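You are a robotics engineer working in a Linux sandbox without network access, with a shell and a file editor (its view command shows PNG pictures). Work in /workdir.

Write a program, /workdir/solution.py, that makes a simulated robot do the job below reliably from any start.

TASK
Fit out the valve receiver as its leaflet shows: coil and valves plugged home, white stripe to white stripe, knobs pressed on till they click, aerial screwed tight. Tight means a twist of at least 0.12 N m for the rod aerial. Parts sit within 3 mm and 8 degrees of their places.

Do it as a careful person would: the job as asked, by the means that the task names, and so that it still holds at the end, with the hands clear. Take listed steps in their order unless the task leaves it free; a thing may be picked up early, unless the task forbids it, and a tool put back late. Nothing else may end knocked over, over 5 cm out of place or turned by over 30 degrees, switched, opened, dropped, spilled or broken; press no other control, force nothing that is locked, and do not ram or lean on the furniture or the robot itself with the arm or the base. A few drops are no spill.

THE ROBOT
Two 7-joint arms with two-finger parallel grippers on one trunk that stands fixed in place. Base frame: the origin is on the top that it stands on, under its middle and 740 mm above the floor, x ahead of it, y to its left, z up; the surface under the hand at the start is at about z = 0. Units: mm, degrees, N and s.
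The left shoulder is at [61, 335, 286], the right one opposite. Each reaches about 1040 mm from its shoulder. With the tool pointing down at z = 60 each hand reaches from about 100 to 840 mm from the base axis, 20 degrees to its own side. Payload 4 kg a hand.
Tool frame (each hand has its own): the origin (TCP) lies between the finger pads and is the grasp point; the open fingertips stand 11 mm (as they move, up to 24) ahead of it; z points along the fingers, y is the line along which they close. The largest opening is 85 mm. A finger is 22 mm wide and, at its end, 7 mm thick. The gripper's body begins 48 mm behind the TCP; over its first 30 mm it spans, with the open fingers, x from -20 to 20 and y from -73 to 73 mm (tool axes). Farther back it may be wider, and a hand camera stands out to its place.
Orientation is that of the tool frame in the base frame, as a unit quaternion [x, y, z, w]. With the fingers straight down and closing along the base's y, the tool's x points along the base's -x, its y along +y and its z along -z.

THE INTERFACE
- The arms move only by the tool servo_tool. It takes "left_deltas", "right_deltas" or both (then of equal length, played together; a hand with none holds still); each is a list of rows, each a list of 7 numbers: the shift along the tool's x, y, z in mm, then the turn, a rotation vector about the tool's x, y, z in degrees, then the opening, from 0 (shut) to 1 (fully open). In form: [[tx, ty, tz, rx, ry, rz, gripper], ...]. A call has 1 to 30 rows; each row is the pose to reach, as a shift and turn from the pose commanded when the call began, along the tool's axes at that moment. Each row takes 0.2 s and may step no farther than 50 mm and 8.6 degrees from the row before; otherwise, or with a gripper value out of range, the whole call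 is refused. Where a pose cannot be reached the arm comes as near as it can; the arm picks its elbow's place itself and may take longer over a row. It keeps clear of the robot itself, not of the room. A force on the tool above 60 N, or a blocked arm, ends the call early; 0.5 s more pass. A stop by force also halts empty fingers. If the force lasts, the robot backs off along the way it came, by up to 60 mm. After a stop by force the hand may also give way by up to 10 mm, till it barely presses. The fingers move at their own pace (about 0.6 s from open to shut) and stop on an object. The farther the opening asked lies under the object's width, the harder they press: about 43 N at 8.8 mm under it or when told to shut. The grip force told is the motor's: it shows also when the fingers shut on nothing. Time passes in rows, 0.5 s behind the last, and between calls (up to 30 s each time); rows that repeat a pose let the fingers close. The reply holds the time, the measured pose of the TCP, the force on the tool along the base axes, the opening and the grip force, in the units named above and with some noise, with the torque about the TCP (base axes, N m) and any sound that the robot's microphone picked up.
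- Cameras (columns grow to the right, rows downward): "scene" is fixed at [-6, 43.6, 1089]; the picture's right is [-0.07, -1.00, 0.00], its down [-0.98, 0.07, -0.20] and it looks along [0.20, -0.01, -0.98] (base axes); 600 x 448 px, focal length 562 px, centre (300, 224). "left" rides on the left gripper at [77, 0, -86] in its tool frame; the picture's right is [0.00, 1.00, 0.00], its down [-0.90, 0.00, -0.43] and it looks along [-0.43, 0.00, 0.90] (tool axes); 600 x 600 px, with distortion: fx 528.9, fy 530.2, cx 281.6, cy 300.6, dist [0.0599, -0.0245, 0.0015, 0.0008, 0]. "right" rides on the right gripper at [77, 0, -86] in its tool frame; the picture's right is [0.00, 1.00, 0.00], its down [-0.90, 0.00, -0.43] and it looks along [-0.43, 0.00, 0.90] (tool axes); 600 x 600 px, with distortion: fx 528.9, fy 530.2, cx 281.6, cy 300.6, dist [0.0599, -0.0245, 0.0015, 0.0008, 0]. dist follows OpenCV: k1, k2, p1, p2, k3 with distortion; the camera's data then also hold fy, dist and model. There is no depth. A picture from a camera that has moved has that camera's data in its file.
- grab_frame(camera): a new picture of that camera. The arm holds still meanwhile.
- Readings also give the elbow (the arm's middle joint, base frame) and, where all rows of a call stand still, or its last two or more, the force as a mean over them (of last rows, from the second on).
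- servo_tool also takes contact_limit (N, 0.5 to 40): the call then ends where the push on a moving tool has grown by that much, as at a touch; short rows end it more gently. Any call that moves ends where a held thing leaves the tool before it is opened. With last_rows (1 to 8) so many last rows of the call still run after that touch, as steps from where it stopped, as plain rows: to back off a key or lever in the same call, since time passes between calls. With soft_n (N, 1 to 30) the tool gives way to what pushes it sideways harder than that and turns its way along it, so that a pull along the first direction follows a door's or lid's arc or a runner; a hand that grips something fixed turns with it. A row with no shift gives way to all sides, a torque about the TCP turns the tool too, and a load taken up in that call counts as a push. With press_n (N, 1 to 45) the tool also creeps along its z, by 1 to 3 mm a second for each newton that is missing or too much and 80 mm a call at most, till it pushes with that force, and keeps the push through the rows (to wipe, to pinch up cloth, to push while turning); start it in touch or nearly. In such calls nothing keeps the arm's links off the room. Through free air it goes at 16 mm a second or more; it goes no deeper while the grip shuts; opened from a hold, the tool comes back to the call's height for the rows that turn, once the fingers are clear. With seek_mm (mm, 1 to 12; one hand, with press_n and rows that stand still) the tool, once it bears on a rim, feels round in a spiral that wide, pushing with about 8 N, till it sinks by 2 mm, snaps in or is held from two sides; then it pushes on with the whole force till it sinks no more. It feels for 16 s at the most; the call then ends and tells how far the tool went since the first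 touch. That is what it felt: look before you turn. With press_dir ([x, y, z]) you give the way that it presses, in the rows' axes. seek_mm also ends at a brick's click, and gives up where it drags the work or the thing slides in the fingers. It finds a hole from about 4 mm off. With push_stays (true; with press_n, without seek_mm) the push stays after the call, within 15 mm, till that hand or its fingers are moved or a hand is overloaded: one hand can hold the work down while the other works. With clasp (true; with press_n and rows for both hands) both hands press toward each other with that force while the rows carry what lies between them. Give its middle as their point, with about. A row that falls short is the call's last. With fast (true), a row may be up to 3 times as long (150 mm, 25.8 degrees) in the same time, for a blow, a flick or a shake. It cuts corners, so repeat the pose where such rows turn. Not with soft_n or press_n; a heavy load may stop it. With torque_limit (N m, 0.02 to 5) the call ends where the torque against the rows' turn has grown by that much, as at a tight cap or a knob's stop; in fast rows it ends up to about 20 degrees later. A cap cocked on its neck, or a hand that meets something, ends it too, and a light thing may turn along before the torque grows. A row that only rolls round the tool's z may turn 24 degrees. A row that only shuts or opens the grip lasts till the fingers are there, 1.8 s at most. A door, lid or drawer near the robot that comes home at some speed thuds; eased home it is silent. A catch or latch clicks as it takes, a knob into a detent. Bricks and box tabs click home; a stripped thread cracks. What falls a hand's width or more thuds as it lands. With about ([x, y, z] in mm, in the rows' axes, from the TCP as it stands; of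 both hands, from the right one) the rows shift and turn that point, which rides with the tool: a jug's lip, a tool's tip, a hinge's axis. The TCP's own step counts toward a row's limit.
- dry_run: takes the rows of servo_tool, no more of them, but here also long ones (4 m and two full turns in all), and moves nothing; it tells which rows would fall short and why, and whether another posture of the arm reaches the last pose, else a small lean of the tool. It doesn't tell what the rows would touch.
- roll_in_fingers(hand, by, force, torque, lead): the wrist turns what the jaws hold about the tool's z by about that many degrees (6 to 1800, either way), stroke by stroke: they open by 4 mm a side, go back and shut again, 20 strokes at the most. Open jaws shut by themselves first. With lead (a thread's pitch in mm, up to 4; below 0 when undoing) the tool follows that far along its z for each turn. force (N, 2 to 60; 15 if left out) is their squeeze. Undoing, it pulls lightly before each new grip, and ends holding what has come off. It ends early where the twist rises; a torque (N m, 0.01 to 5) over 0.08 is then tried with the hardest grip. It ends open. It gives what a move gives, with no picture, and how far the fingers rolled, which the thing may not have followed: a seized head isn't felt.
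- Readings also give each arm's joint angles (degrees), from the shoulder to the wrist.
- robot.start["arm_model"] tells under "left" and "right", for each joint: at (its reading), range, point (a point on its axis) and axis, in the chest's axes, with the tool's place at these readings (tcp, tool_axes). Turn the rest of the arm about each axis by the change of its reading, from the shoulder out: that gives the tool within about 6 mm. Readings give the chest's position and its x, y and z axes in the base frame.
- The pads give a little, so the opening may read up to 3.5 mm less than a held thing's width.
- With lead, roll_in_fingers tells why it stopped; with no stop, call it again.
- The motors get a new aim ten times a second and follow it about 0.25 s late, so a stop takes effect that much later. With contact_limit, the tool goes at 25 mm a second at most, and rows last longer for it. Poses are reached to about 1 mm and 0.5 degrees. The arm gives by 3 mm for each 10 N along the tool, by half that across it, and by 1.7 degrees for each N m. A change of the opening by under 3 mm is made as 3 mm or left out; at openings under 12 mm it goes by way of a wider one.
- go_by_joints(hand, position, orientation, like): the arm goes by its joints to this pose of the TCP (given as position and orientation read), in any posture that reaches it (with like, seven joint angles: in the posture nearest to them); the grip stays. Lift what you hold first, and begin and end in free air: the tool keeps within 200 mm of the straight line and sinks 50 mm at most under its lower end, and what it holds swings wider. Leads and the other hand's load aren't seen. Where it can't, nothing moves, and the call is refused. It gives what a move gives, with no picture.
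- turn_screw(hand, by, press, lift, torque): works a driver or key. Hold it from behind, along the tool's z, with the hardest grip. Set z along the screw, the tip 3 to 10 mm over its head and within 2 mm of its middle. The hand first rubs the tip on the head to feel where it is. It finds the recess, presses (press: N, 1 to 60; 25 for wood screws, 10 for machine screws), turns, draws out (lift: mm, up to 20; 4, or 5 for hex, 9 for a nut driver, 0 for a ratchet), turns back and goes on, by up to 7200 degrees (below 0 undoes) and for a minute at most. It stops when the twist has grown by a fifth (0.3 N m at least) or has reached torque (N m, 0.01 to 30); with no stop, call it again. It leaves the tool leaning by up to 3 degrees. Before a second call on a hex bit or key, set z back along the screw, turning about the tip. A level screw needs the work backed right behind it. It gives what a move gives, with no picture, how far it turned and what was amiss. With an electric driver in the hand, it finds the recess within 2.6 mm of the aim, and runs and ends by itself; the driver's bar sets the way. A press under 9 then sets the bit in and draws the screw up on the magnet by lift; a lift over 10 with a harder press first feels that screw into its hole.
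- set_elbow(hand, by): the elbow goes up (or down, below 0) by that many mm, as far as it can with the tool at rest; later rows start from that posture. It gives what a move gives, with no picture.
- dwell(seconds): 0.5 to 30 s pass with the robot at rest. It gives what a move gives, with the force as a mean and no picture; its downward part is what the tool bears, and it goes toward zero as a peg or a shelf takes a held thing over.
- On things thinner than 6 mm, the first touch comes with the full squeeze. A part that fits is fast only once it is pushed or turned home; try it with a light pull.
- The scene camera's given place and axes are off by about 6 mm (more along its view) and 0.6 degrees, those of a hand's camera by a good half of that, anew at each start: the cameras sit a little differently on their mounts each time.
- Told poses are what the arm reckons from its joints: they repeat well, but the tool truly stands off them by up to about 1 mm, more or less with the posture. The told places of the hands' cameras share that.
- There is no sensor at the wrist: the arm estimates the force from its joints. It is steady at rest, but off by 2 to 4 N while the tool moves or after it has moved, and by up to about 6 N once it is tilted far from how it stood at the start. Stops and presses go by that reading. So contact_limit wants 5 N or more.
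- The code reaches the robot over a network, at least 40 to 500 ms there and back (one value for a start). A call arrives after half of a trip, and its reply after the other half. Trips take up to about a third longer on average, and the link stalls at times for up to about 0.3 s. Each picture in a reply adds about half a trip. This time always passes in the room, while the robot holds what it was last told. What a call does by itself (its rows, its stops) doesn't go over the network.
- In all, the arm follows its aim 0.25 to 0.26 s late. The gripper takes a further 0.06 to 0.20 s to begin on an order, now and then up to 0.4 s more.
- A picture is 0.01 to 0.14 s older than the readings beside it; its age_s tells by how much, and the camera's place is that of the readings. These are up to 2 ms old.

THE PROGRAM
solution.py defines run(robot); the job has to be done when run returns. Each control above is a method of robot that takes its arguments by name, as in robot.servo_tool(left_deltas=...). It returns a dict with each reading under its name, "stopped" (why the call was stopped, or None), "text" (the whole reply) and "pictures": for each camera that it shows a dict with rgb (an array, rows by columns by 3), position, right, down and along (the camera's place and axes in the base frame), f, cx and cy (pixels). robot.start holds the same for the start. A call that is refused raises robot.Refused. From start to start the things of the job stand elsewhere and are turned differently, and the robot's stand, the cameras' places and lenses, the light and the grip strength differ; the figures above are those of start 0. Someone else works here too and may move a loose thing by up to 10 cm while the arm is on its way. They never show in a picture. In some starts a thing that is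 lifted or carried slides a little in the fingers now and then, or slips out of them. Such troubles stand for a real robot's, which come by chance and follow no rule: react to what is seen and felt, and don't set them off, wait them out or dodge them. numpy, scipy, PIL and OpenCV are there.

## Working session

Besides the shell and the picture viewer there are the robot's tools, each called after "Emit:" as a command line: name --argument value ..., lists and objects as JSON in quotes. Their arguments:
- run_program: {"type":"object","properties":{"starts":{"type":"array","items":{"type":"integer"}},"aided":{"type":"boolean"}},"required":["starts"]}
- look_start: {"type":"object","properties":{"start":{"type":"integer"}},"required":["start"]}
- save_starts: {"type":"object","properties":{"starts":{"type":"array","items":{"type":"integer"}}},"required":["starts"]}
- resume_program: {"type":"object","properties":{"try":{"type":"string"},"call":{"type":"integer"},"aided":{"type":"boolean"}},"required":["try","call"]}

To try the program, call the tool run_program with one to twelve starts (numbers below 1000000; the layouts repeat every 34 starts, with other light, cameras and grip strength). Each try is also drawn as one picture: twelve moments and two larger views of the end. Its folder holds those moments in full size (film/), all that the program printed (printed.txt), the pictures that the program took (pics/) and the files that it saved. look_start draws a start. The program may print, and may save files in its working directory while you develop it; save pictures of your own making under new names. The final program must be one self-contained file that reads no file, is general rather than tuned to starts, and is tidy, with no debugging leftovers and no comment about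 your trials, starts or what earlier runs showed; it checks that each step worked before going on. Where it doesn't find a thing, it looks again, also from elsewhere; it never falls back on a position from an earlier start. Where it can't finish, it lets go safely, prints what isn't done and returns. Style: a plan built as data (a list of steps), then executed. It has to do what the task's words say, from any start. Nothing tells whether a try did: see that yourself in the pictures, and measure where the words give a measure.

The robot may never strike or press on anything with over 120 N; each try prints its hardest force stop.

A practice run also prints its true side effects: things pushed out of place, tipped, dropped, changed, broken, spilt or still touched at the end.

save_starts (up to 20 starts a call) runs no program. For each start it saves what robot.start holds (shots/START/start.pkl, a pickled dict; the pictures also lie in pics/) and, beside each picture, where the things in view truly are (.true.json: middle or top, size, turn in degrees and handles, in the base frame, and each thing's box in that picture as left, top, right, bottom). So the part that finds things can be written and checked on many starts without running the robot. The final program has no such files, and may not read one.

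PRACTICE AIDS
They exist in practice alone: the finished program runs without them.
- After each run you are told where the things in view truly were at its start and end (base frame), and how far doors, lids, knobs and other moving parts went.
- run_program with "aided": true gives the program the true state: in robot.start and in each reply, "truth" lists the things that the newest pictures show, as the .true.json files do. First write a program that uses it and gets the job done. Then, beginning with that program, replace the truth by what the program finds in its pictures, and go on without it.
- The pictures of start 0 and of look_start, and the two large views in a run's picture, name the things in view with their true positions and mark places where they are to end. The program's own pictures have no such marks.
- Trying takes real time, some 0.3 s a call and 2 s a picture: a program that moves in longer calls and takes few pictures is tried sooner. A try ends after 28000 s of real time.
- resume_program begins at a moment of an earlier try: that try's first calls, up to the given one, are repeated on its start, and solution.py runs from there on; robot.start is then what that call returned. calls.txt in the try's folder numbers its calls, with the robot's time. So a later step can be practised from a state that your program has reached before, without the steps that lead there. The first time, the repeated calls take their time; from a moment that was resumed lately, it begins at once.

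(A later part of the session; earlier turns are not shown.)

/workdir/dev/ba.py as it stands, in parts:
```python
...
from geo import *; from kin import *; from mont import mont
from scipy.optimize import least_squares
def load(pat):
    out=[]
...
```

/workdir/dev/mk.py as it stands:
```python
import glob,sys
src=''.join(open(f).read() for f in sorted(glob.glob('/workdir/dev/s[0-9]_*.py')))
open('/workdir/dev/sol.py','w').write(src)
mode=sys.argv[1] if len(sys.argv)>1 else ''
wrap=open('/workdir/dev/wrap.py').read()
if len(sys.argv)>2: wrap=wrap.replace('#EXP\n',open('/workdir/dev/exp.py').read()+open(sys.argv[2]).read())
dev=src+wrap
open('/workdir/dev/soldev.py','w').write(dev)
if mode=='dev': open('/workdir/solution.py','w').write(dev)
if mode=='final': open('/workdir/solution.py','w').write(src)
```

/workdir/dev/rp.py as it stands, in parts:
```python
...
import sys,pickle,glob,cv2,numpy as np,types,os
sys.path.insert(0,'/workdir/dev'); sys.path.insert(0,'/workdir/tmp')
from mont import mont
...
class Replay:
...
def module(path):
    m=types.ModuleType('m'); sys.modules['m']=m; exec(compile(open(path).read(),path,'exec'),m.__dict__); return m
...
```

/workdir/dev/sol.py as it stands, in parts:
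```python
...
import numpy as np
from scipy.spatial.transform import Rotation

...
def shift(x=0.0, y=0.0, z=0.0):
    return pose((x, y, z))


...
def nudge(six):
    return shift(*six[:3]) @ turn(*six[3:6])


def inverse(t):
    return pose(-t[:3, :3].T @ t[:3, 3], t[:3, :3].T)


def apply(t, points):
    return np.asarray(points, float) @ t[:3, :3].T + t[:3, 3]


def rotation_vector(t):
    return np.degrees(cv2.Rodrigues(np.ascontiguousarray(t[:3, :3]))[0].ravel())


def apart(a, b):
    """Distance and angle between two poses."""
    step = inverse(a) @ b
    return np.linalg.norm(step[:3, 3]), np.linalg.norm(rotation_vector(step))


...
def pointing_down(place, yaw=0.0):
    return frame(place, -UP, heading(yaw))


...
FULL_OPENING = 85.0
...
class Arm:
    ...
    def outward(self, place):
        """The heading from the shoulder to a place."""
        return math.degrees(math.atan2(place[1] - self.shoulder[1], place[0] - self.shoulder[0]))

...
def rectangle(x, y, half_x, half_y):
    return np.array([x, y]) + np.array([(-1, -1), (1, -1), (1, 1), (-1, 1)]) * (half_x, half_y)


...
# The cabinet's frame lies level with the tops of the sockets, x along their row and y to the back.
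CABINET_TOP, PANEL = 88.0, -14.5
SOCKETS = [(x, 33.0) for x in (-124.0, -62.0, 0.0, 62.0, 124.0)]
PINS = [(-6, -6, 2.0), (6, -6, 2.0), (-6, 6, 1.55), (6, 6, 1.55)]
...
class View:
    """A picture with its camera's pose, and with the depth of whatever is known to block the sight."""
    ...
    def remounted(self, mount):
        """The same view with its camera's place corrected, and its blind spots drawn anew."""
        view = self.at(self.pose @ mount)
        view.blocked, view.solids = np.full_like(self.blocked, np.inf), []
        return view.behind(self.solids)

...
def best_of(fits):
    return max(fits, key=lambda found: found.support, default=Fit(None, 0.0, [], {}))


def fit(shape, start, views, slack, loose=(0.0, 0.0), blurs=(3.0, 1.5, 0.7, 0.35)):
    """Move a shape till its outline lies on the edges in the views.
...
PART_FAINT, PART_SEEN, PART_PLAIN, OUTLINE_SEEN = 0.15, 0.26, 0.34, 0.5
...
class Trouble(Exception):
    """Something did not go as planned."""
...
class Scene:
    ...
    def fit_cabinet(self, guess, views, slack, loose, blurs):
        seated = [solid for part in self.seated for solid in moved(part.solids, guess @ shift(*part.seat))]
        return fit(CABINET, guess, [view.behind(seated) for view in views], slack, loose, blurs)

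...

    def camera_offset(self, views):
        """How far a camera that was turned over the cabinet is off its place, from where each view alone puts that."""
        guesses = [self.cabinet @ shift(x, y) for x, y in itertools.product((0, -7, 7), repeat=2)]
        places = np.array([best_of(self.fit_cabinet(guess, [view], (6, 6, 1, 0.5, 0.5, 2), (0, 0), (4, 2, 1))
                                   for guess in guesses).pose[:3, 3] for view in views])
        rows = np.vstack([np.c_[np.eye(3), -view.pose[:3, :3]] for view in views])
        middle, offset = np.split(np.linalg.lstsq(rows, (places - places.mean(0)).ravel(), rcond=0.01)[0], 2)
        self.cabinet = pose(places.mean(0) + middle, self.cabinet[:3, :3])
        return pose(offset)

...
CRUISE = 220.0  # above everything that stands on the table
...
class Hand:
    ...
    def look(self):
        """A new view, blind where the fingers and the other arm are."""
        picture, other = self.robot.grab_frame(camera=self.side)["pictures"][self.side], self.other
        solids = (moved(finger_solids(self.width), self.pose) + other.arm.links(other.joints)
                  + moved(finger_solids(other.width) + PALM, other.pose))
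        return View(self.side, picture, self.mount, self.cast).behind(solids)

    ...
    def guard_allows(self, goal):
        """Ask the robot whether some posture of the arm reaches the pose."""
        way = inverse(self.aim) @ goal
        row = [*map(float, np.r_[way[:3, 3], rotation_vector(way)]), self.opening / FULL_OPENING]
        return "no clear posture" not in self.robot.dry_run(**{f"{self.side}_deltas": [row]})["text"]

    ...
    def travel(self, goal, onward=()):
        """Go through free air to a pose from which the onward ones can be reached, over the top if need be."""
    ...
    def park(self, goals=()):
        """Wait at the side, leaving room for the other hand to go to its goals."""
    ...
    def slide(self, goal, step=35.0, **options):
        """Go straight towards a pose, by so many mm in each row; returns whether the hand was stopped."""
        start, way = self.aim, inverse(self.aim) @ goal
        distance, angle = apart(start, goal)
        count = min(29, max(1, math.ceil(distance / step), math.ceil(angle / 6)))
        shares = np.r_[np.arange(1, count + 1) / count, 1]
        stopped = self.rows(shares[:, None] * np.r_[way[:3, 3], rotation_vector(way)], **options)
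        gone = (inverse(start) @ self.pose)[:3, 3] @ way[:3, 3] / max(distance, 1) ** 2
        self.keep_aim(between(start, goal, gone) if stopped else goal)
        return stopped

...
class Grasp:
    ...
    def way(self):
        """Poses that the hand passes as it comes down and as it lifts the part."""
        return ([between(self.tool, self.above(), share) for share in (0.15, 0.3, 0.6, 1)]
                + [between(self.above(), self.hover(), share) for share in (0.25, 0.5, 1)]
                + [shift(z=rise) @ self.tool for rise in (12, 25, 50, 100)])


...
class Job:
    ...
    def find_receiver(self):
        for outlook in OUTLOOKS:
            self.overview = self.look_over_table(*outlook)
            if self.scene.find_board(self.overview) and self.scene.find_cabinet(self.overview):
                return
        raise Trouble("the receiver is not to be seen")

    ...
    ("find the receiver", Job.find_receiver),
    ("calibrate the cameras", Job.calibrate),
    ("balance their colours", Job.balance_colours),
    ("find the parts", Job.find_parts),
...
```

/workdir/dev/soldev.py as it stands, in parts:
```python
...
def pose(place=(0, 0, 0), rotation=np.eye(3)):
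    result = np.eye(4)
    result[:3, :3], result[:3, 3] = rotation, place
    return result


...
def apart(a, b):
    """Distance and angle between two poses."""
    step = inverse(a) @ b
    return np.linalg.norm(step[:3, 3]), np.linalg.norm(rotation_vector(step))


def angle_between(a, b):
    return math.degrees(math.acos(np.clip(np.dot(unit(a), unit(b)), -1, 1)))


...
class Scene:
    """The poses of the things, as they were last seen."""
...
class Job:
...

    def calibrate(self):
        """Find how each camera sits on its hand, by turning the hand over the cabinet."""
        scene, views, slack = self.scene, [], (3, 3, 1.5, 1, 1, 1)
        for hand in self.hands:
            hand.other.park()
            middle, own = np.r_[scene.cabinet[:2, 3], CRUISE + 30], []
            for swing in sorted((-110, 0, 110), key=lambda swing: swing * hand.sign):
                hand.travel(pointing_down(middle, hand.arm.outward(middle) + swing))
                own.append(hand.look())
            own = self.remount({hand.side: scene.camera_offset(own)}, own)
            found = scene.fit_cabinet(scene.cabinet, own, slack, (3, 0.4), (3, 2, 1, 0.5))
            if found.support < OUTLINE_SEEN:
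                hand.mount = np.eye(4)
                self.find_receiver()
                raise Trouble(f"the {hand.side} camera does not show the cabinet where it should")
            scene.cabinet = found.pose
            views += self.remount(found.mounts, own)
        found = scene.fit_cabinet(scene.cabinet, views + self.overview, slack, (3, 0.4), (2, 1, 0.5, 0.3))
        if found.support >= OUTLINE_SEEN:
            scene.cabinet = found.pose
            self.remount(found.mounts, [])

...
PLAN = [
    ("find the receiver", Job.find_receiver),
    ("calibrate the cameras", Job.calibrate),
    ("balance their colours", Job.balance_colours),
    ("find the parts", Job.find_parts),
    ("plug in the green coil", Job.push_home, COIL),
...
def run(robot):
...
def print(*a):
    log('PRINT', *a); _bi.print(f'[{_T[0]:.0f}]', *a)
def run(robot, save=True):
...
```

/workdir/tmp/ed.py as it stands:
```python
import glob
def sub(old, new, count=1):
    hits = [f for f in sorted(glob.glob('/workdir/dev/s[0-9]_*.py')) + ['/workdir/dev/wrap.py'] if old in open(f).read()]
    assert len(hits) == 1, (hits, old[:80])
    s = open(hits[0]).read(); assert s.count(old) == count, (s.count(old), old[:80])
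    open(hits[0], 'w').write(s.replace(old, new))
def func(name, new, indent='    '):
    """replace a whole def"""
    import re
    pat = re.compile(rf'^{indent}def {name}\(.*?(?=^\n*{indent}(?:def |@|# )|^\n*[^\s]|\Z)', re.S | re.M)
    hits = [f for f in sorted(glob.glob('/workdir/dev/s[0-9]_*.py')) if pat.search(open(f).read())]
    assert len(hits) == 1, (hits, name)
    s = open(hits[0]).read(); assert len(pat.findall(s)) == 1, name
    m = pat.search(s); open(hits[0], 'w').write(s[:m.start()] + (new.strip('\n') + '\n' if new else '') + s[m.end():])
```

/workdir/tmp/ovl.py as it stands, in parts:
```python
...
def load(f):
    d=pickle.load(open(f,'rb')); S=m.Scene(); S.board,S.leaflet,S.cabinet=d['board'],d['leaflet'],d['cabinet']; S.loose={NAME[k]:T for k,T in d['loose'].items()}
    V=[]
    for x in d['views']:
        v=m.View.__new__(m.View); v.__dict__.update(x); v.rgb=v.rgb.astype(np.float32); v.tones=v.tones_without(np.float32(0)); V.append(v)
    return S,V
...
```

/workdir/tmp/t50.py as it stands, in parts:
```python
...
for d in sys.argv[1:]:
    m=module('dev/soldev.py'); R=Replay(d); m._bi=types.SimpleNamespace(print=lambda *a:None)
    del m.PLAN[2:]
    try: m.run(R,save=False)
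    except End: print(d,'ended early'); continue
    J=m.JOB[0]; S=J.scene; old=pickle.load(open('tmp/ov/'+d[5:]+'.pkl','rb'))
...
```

View /workdir/tmp/a.png

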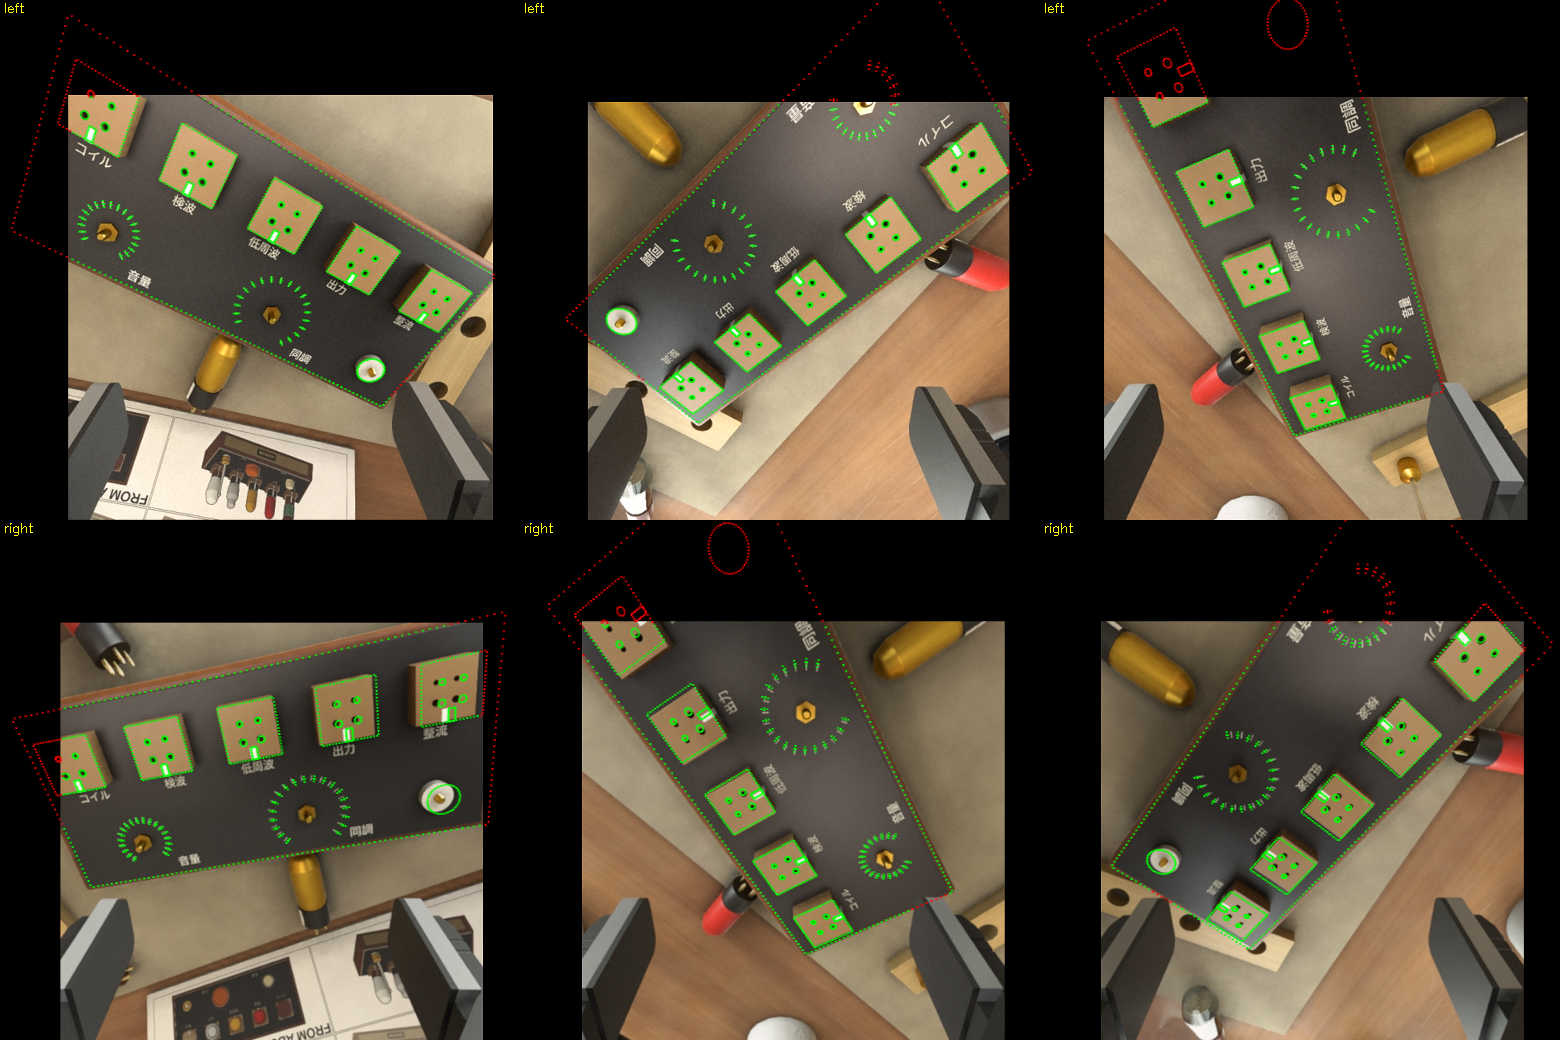

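```bash
cd /workdir && cat > tmp/t66.py <<'E'
# store raw calibration views for all runs, and report the present calibration
import sys; sys.path.insert(0,'/workdir/dev')
from rp import *
os.makedirs('tmp/cal',exist_ok=True)
for d in sys.argv[1:]:
    m=module('dev/soldev.py'); R=Replay(d); m._bi=types.SimpleNamespace(print=lambda *a:None); del m.PLAN[2:]
    F=[]; f0=m.Scene.fit_cabinet
    def f(S,guess,views,*a):
        r=f0(S,guess,views,*a)
        if sys._getframe(1).f_code.co_name=='calibrate': F.append(r)
        return r
    m.Scene.fit_cabinet=f
    try: m.run(R,save=False)
    except End: print(d,'ended early'); continue
    np.set_printoptions(suppress=True,precision=1,linewidth=200)
    a,b,c=F[-3:]
    print(d[5:].replace('start',''),'sup %.2f %.2f %.2f'%(a.support,b.support,c.support),'z %.1f %.1f %.1f'%(a.pose[2,3],b.pose[2,3],c.pose[2,3]),'tilt %.1f'%m.angle_between(c.pose[:3,2],m.UP),'dxy %.1f'%np.linalg.norm((a.pose-b.pose)[:2,3]),'turn',*['%.2f'%m.apart(np.eye(4),v)[1] for v in c.mounts.values()],flush=True)
E
export OMP_NUM_THREADS=1 OPENBLAS_NUM_THREADS=1; L=($(ls -d runs/03[0234]_*)); (python tmp/t66.py ${L[@]:0:24} > tmp/o1 & python tmp/t66.py ${L[@]:24} > tmp/o2; wait); cat tmp/o1 tmp/o2
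```

```text
030_11 sup 0.86 0.85 0.81 z 87.9 85.2 89.3 tilt 0.2 dxy 0.5 turn 0.05 0.35
030_12 sup 0.85 0.84 0.73 z 85.7 90.2 88.4 tilt 0.2 dxy 0.9 turn 0.57 0.14
030_14 sup 0.88 0.80 0.81 z 87.3 90.5 88.8 tilt 0.1 dxy 0.5 turn 0.03 0.15
DIVERGED at 19 go_by_joints servo_tool
runs/030_start15 ended early
030_16 sup 0.83 0.84 0.77 z 86.6 93.0 88.3 tilt 0.2 dxy 0.7 turn 0.16 0.24
030_18 sup 0.80 0.86 0.69 z 89.8 87.2 85.8 tilt 0.8 dxy 1.1 turn 0.23 0.23
030_19 sup 0.87 0.90 0.75 z 83.3 89.3 90.2 tilt 0.2 dxy 0.8 turn 0.27 0.18
030_20 sup 0.82 0.86 0.81 z 82.0 89.6 88.0 tilt 0.2 dxy 0.3 turn 0.15 0.20
030_21 sup 0.90 0.85 0.73 z 86.8 92.7 89.2 tilt 0.2 dxy 0.9 turn 0.42 0.30
030_4 sup 0.84 0.91 0.81 z 88.1 87.2 89.4 tilt 0.1 dxy 0.6 turn 0.49 0.22
030_5 sup 0.89 0.89 0.88 z 90.0 93.6 88.5 tilt 0.0 dxy 0.1 turn 0.08 0.51
030_8 sup 0.77 0.82 0.77 z 89.6 83.9 86.6 tilt 0.9 dxy 0.2 turn 0.07 0.19
032_15 sup 0.86 0.86 0.67 z 81.4 84.9 84.2 tilt 1.1 dxy 1.7 turn 0.49 0.37
032_22 sup 0.84 0.84 0.72 z 85.9 90.3 87.4 tilt 1.0 dxy 0.9 turn 0.09 0.17
032_23 sup 0.87 0.75 0.78 z 88.4 82.8 86.1 tilt 1.0 dxy 0.3 turn 0.17 0.09
032_24 sup 0.86 0.87 0.84 z 87.7 91.1 90.0 tilt 0.1 dxy 0.3 turn 0.09 0.26
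032_25 sup 0.87 0.83 0.82 z 84.4 84.7 86.4 tilt 1.0 dxy 0.4 turn 0.10 0.03
032_26 sup 0.87 0.87 0.67 z 84.7 85.2 88.8 tilt 0.2 dxy 1.8 turn 0.15 0.82
032_27 sup 0.82 0.88 0.65 z 84.1 88.0 87.3 tilt 0.1 dxy 1.1 turn 0.10 0.16
032_28 sup 0.87 0.88 0.81 z 85.6 94.8 87.7 tilt 0.0 dxy 0.5 turn 0.40 0.20
032_31 sup 0.88 0.88 0.80 z 85.3 87.2 88.3 tilt 0.3 dxy 0.6 turn 0.36 0.05
032_32 sup 0.88 0.85 0.81 z 92.3 90.2 89.2 tilt 0.1 dxy 0.5 turn 0.11 0.13
032_33 sup 0.88 0.88 0.84 z 92.3 92.3 88.4 tilt 0.1 dxy 0.4 turn 0.30 0.36
032_8 sup 0.77 0.83 0.77 z 89.6 83.7 86.9 tilt 1.0 dxy 0.2 turn 0.08 0.16
033_34 sup 0.87 0.84 0.83 z 87.5 87.8 85.2 tilt 1.0 dxy 0.4 turn 0.16 0.21
033_35 sup 0.89 0.86 0.73 z 86.7 88.8 89.5 tilt 0.1 dxy 0.9 turn 0.20 0.16
033_36 sup 0.80 0.80 0.64 z 86.2 82.4 87.8 tilt 1.0 dxy 1.3 turn 0.99 0.27
033_37 sup 0.82 0.86 0.77 z 86.9 86.4 87.4 tilt 1.3 dxy 0.6 turn 0.35 0.30
033_40 sup 0.88 0.91 0.78 z 84.9 90.4 89.0 tilt 0.1 dxy 0.8 turn 0.18 0.17
033_41 sup 0.90 0.90 0.72 z 86.4 92.5 89.9 tilt 0.3 dxy 1.3 turn 0.16 0.10
033_44 sup 0.87 0.89 0.86 z 92.3 89.5 88.9 tilt 0.1 dxy 0.3 turn 0.18 0.06
033_47 sup 0.86 0.85 0.68 z 85.6 86.3 87.6 tilt 0.3 dxy 1.3 turn 0.33 0.07
033_51 sup 0.76 0.85 0.72 z 89.4 87.6 88.2 tilt 0.1 dxy 0.8 turn 0.34 0.16
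033_54 sup 0.86 0.87 0.74 z 90.3 89.3 88.0 tilt 0.1 dxy 0.9 turn 0.19 0.38
033_63 sup 0.85 0.85 0.78 z 90.2 88.9 88.9 tilt 0.1 dxy 0.6 turn 0.21 0.19
033_64 sup 0.85 0.85 0.68 z 84.4 85.9 90.2 tilt 0.3 dxy 2.5 turn 0.74 0.27
034_72 sup 0.89 0.81 0.82 z 91.6 88.6 88.7 tilt 0.0 dxy 0.4 turn 0.47 0.28
034_73 sup 0.85 0.86 0.77 z 88.8 91.2 88.6 tilt 0.1 dxy 0.6 turn 0.27 0.27
034_77 sup 0.85 0.77 0.65 z 86.6 88.2 87.2 tilt 0.2 dxy 1.5 turn 0.38 0.56
034_79 sup 0.84 0.79 0.77 z 87.5 88.7 88.9 tilt 0.1 dxy 0.6 turn 0.07 0.22
034_80 sup 0.81 0.77 0.72 z 84.2 89.7 90.5 tilt 0.2 dxy 0.7 turn 0.22 0.50
034_82 sup 0.87 0.88 0.73 z 87.8 87.6 88.3 tilt 0.2 dxy 1.0 turn 0.32 0.29
034_83 sup 0.81 0.84 0.78 z 81.5 81.3 85.5 tilt 1.1 dxy 0.6 turn 0.12 0.22
034_84 sup 0.84 0.80 0.66 z 90.1 87.9 89.4 tilt 0.2 dxy 1.8 turn 0.14 1.11
034_86 sup 0.86 0.78 0.74 z 83.0 78.4 87.4 tilt 0.9 dxy 0.8 turn 0.27 0.13
034_87 sup 0.90 0.90 0.86 z 88.5 93.6 87.6 tilt 0.0 dxy 0.4 turn 0.13 0.13
034_89 sup 0.85 0.87 0.82 z 89.8 87.8 88.6 tilt 0.1 dxy 0.4 turn 0.38 0.35
034_90 sup 0.84 0.79 0.78 z 89.0 92.0 86.4 tilt 0.9 dxy 0.4 turn 0.09 0.25
```

```bash
cd /workdir && mkdir -p tmp/dev_bak8 && cp dev/*.py tmp/dev_bak8/ && cat > tmp/t67.py <<'E'
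# replay a run with its own code; store calibration views and later fits
import sys; sys.path.insert(0,'/workdir/dev')
from rp import *
def pack(v): return dict(camera=v.camera,rgb=v.rgb.astype(np.uint8),pose=v.pose,focal=v.focal,centre=v.centre,distortion=v.distortion,blocked=v.blocked.astype(np.float16))
for d in sys.argv[1:]:
    m=module(d+'/solution.py'); R=Replay(d); m._bi=types.SimpleNamespace(print=lambda *a:None); out=dict(cal=[],fits=[]); f0=m._fit0
    c0=m.Scene.camera_offset
    def c(S,views): out['cal'].append((S.cabinet,[pack(v) for v in views])); return c0(S,views)
    m.Scene.camera_offset=c
    def f(shape,start,views,*a,**k):
        r=f0(shape,start,views,*a,**k); fr=sys._getframe(2); names=[]
        while fr and len(names)<5: names.append(fr.f_code.co_name); fr=fr.f_back
        kind=None
        if 'confirm_cabinet' in names and 'line_up' in names and len(views)==2: kind='line'
        if names[0]=='inspect': kind='insp'
        if kind and not (out['fits'] and out['fits'][-1][:2]==(kind,R.n)): out['fits'].append((kind,R.n,getattr(shape,'name',''),start,r.pose,r.support,[pack(v) for v in views],[h.pose for h in m.JOB[0].hands if h.part][0]))
        return r
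    m._fit0=f
    try: m.run(R,save=False)
    except End: print('ended early',d)
    out['mounts']={h.side:h.mount for h in m.JOB[0].hands}; out['fits']=[f for f in out['fits'] if f[0]=='line']
    out['overview']=[pack(v) for v in m.JOB[0].overview]
    pickle.dump(out,open('tmp/cal/'+d[5:]+'.pkl','wb'))
E
df -h /workdir | tail -1; export OMP_NUM_THREADS=1 OPENBLAS_NUM_THREADS=1; (python tmp/t67.py runs/034_start{84,77,82,80,87,86,72} runs/032_start{26,27} & python tmp/t67.py runs/033_start{64,36,47,41,44,34,51} runs/032_start{15,33} ; wait) > tmp/o1 2>&1 &
cd /workdir/tmp && cat > e73.py <<'E'
from ed import *
sub('''from scipy.spatial.transform import Rotation''','''from scipy.optimize import least_squares
from scipy.spatial.transform import Rotation''')
sub('''def apart(a, b):''','''def six_of(t):
    """The shift and the turn that make up a pose."""
    return np.r_[t[:3, 3], rotation_vector(t)]


def apart(a, b):''')
sub('''    step = inverse(a) @ b
    return a @ nudge(share * np.r_[step[:3, 3], rotation_vector(step)])''','''    return a @ nudge(share * six_of(inverse(a) @ b))''')
sub('''        way = inverse(self.aim) @ goal
        row = [*map(float, np.r_[way[:3, 3], rotation_vector(way)]), self.opening / FULL_OPENING]''','''        row = [*map(float, six_of(inverse(self.aim) @ goal)), self.opening / FULL_OPENING]''')
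sub('shares[:, None] * np.r_[way[:3, 3], rotation_vector(way)]','shares[:, None] * six_of(way)')
sub('''CABINET_TOP, PANEL = 88.0, -14.5
''','''CABINET_TOP, PANEL = 89.0, -14.5
OVER_FEET = np.c_[rectangle(0, 0, 150, 60), np.zeros(4)]
''')
func('camera_offset','''
    def camera_mount(self, views):
        """The correction of a camera that was turned over the cabinet, or None.

        With it, all views put the cabinet in one place, and its highest foot on the board.
        """
        guesses = [self.cabinet @ shift(x, y) for x, y in itertools.product((0, -7, 7), repeat=2)]
        fits = [best_of(self.fit_cabinet(guess, [view], (6, 6, 3, 1, 1, 2), (0, 0), (4, 2, 1, 0.5))
                        for guess in guesses) for view in views]
        if min(found.support for found in fits) < OUTLINE_SEEN:
            return None

        def misfit(x):
            cabinet, mount = self.cabinet @ nudge(x[:6]), nudge(x[6:])
            errors = [six_of(inverse(cabinet) @ view.pose @ mount @ inverse(view.pose) @ found.pose)
                      for view, found in zip(views, fits)]
            return np.r_[np.ravel(errors / np.repeat((0.2, 0.07), 3)), x[6:] / np.repeat((3.5, 0.35), 3),
                         (apply(cabinet, OVER_FEET)[:, 2].max() - CABINET_TOP) / 0.6]

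        best = least_squares(misfit, np.zeros(12))
        if np.abs(best.fun).max() > 8:
            return None
        self.cabinet = self.cabinet @ nudge(best.x[:6])
        return nudge(best.x[6:])
''')
func('calibrate','''
    def calibrate(self, side):
        """Find how a camera sits on its hand, by turning the hand over the cabinet."""
        hand, middle, views = getattr(self, side), np.r_[self.scene.cabinet[:2, 3], CRUISE + 30], []
        hand.other.park()
        for swing in sorted((-110, 0, 110), key=lambda swing: swing * hand.sign):
            hand.travel(pointing_down(middle, hand.arm.outward(middle) + swing))
            views.append(hand.look())
        mount = self.scene.camera_mount(views)
        if mount is None:
            self.find_receiver()
            raise Trouble(f"the {side} camera does not show the cabinet where it should")
        hand.mount = mount
        self.overview = [view.remounted(mount) if view.camera == side else view for view in self.overview]
''')
func('remount','')
sub('''    ("calibrate the cameras", Job.calibrate),
''','''    ("calibrate the left camera", Job.calibrate, "left"),
    ("calibrate the right camera", Job.calibrate, "right"),
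''')
E
python e73.py; cd ..; python dev/mk.py; grep -n -B3 -A3 'def balance_colours' dev/s8_job.py
cat > tmp/t68.py <<'E'
import sys; sys.path.insert(0,'/workdir/dev')
from rp import *
m=module('dev/sol.py'); np.set_printoptions(suppress=True,precision=1,linewidth=200)
def unpack(x):
    v=m.View.__new__(m.View); v.__dict__.update(x); v.rgb=v.rgb.astype(np.float32); v.blocked=v.blocked.astype(np.float32); v.walls=[]; v.solids=[]; return v
ls0=m.least_squares; last=[]
def ls(*a): r=ls0(*a); last[:]=[r]; return r
m.least_squares=ls
ALL={'old':[],'new':[]}
for f in sorted(glob.glob('tmp/cal/*.pkl')):
    D=pickle.load(open(f,'rb'))
    for cab,V in D['cal']:
        V=[unpack(v) for v in V]; cam=V[0].camera; S=m.Scene(); S.cabinet=cab; new=S.camera_mount(V); old=D['mounts'][cam]
        line=f[8:-4].replace('start','')+' '+cam[0]+' res %.1f'%np.abs(last[0].fun[:18]).max()
        for nm,M in (('old',old),('new',new)):
            rows=[]
            for kind,n,_,start,P,sup,W,tool in D['fits']:
                if W[0]['camera']!=cam: continue
                W=[unpack(v) for v in W]; W=[v.at(v.pose@m.inverse(old)@M) for v in W]
                r=m.fit(m.CABINET,W[1].pose@m.inverse(M)@m.inverse(m.inverse(M)@old)@np.eye(4) if 0 else W[1].pose@m.inverse(W[1].pose@m.inverse(M)@old)@P,W,(3,3,2,2,2,1),(0,0),(1.5,0.7,0.35))
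                one=[m.fit(m.CABINET,r.pose,[v],(3,3,2,2,2,1),(0,0),(0.7,0.35)).pose for v in W]
                at=m.apply(m.inverse(r.pose),tool[:3,3])*(1,1,0)
                rows.append((r.support,m.apply(r.pose,m.OVER_FEET)[:,2].max()-89,m.angle_between(r.pose[:3,2],S.cabinet[:3,2]),np.linalg.norm((m.apply(one[0],at)-m.apply(one[1],at))[:2])))
            if rows: x=np.median(rows,0); ALL[nm].append(x); line+=' | %s sup %.2f z %4.1f tilt %.2f drift %.2f'%(nm,*x)
        print(line,m.six_of(m.inverse(old)@new),flush=True)
for k,v in ALL.items(): print(k,np.round(np.mean(v,0),2).tolist(),np.round(np.std(v,0),2).tolist())
E
sleep 500; ls tmp/cal
```

```text
/dev/vda        252G  6.1G   76G   8% /
64-        self.overview = [view.remounted(mount) if view.camera == side else view for view in self.overview]
65-
66-
67:    def balance_colours(self):
68-        self.scene.find_board(self.overview)
69-        for hand in self.hands:
70-            own = [view for view in self.overview if view.camera == hand.side]
033_start34.pkl
033_start36.pkl
033_start41.pkl
033_start44.pkl
033_start47.pkl
033_start64.pkl
034_start77.pkl
034_start82.pkl
034_start84.pkl
```

```bash
cd /workdir; while pgrep -f t67.py >/dev/null; do sleep 5; done; cat tmp/o1; timeout 400 python tmp/t68.py
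```

```text
032_15 l res 1.2 | old sup 0.77 z -3.2 tilt 0.31 drift 0.39 | new sup 0.82 z -0.9 tilt 0.35 drift 0.26 [-1.7  0.5 -1.9 -0.1  0.4 -0.3]
032_15 r res 1.4 | old sup 0.80 z -1.7 tilt 0.50 drift 0.30 | new sup 0.79 z  0.4 tilt 0.27 drift 0.24 [-0.2  1.8 -1.8  0.2 -0.   0.4]
032_26 l res 1.9 | old sup 0.81 z  0.2 tilt 0.39 drift 0.13 | new sup 0.81 z -0.2 tilt 0.26 drift 0.26 [-0.3  0.5  0.2  0.1  0.   0.1]
032_26 r res 1.5 | old sup 0.72 z -0.5 tilt 0.94 drift 0.76 | new sup 0.84 z  0.2 tilt 0.19 drift 0.31 [-3.6  2.2 -2.8  0.4  0.7  0.4]
032_27 l res 0.9 | old sup 0.73 z -1.4 tilt 0.16 drift 0.26 | new sup 0.74 z  0.1 tilt 0.23 drift 0.17 [-0.1  0.1 -1.4 -0.1  0.1 -0.2]
032_27 r res 0.6 | old sup 0.77 z -0.9 tilt 0.32 drift 0.39 | new sup 0.79 z  0.3 tilt 0.17 drift 0.33 [-0.1  1.1 -1.1  0.1  0.   0.2]
032_33 l res 0.8 | old sup 0.82 z -0.3 tilt 0.21 drift 0.27 | new sup 0.82 z  0.2 tilt 0.21 drift 0.33 [ 0.5  0.5 -0.4  0.1 -0.2  0.3]
032_33 r res 0.9 | old sup 0.79 z -0.0 tilt 0.12 drift 0.29 | new sup 0.79 z  0.4 tilt 0.13 drift 0.37 [ 0.8  0.1 -0.3 -0.  -0.2  0.2]
033_34 l res 1.2 | old sup 0.81 z -0.2 tilt 0.36 drift 0.17 | new sup 0.81 z  0.9 tilt 0.37 drift 0.22 [-0.   0.6 -0.9  0.   0.  -0.1]
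033_34 r res 1.5 | old sup 0.77 z -1.5 tilt 0.30 drift 0.29 | new sup 0.77 z  0.1 tilt 0.35 drift 0.22 [-0.3  0.7 -1.   0.   0.   0.2]
033_36 l res 3.2 | old sup 0.68 z  2.3 tilt 0.72 drift 0.61 | new sup 0.71 z  0.3 tilt 0.45 drift 0.36 [-2.6 -3.   2.6 -0.4  0.6 -0.7]
033_36 r res 2.8 | old sup 0.74 z  1.9 tilt 0.43 drift 0.31 | new sup 0.75 z  0.2 tilt 0.32 drift 0.23 [ 0.4 -0.9  1.5 -0.  -0.1 -0.3]
033_41 l res 0.7 | old sup 0.84 z  2.0 tilt 0.16 drift 0.24 | new sup 0.84 z  0.6 tilt 0.20 drift 0.24 [-0.4 -0.4  1.3  0.   0.1 -0.2]
033_41 r res 0.6 | old sup 0.79 z -0.9 tilt 0.12 drift 0.29 | new sup 0.78 z  0.2 tilt 0.06 drift 0.28 [ 0.2  0.5 -1.5  0.1 -0.1  0.1]
033_44 l res 1.0 | old sup 0.80 z  0.7 tilt 0.30 drift 0.30 | new sup 0.79 z  0.6 tilt 0.21 drift 0.29 [ 0.5  0.4 -0.   0.1 -0.1  0.1]
033_44 r res 1.3 | old sup 0.77 z  0.5 tilt 0.31 drift 0.39 | new sup 0.77 z  0.5 tilt 0.31 drift 0.32 [-0.1 -0.1  0.  -0.   0.   0.1]
033_47 l res 1.3 | old sup 0.75 z  0.3 tilt 0.33 drift 0.58 | new sup 0.78 z  0.7 tilt 0.25 drift 0.45 [-0.5 -0.3 -0.6 -0.1  0.1  0.3]
033_47 r res 0.9 | old sup 0.85 z -1.6 tilt 0.26 drift 0.15 | new sup 0.84 z  0.1 tilt 0.23 drift 0.13 [ 0.2  0.6 -1.6  0.  -0.1  0. ]
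033_51 l res 1.3 | old sup 0.73 z  0.0 tilt 0.26 drift 0.22 | new sup 0.73 z  0.3 tilt 0.23 drift 0.14 [ 0.9  1.  -1.   0.1 -0.2 -0.1]
033_51 r res 1.1 | old sup 0.74 z -0.1 tilt 0.22 drift 0.50 | new sup 0.77 z  0.0 tilt 0.25 drift 0.39 [-0.3 -0.7 -0.3 -0.2  0.1  0. ]
033_64 l res 1.1 | old sup 0.72 z  2.9 tilt 0.73 drift 0.69 | new sup 0.83 z  0.5 tilt 0.39 drift 0.25 [ 0.9  3.2  1.9  0.4 -0.4 -0.4]
033_64 r res 1.8 | old sup 0.80 z  2.3 tilt 0.47 drift 0.25 | new sup 0.81 z -0.4 tilt 0.42 drift 0.29 [ 1.4 -1.7  2.  -0.1 -0.3  0.1]
034_72 l res 1.0 | old sup 0.82 z  0.0 tilt 0.16 drift 0.35 | new sup 0.81 z  0.3 tilt 0.15 drift 0.33 [-0.4  0.2 -0.3  0.   0.2 -0.6]
034_72 r res 0.7 | old sup 0.71 z  0.7 tilt 0.39 drift 0.24 | new sup 0.71 z  0.7 tilt 0.36 drift 0.25 [ 0.4  0.2  0.   0.  -0.2  0.3]
034_77 l res 0.6 | old sup 0.77 z -0.7 tilt 0.26 drift 0.23 | new sup 0.77 z  0.4 tilt 0.18 drift 0.33 [-0.2  0.9 -1.2  0.1  0.1 -0.4]
034_77 r res 0.7 | old sup 0.72 z -1.0 tilt 0.20 drift 0.37 | new sup 0.74 z  0.5 tilt 0.25 drift 0.24 [-0.2 -1.3 -1.4 -0.4  0.1 -0.4]
034_80 l res 1.9 | old sup 0.76 z  2.4 tilt 0.46 drift 0.46 | new sup 0.78 z  0.4 tilt 0.38 drift 0.34 [-0.4 -0.2  1.5  0.1  0.1  0.1]
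034_80 r res 2.4 | old sup 0.71 z  2.0 tilt 0.45 drift 0.30 | new sup 0.72 z -0.1 tilt 0.50 drift 0.37 [-0.3 -0.6  1.9  0.1  0.1 -0.4]
034_82 l res 1.3 | old sup 0.80 z -0.4 tilt 0.29 drift 0.18 | new sup 0.81 z  0.4 tilt 0.24 drift 0.17 [-0.9  0.7 -0.6  0.1  0.2 -0.3]
034_82 r res 0.8 | old sup 0.79 z -0.3 tilt 0.41 drift 0.28 | new sup 0.80 z -0.0 tilt 0.18 drift 0.25 [ 1.1  0.9 -0.2  0.2 -0.3  0.2]
034_84 l res 0.9 | old sup 0.74 z  1.0 tilt 0.20 drift 0.32 | new sup 0.73 z  0.5 tilt 0.17 drift 0.26 [-0.4  0.3  0.4  0.1  0.1 -0.1]
034_84 r res 0.7 | old sup 0.59 z -1.6 tilt 1.09 drift 0.78 | new sup 0.70 z  0.6 tilt 0.24 drift 0.57 [-5.3  1.7 -3.   0.3  1.   0.3]
034_86 l res 1.7 | old sup 0.78 z  1.1 tilt 0.26 drift 0.29 | new sup 0.79 z -0.5 tilt 0.28 drift 0.13 [ 1.   0.3  0.9  0.2 -0.2  0.1]
034_86 r res 1.5 | old sup 0.75 z  1.1 tilt 0.34 drift 0.35 | new sup 0.77 z -0.7 tilt 0.30 drift 0.23 [-0.  -1.1  1.3 -0.1  0.  -0.1]
034_87 l res 0.7 | old sup 0.81 z -1.1 tilt 0.14 drift 0.33 | new sup 0.81 z  0.1 tilt 0.11 drift 0.32 [-0.1  0.8 -1.2  0.1  0.   0.1]
034_87 r res 0.6 | old sup 0.84 z -1.0 tilt 0.32 drift 0.25 | new sup 0.84 z  0.4 tilt 0.21 drift 0.22 [ 0.2  1.1 -1.3  0.1 -0.  -0.1]
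old [0.77, 0.09, 0.36, 0.35] [0.05, 1.39, 0.21, 0.16]
new [0.78, 0.22, 0.26, 0.28] [0.04, 0.38, 0.1, 0.09]
```

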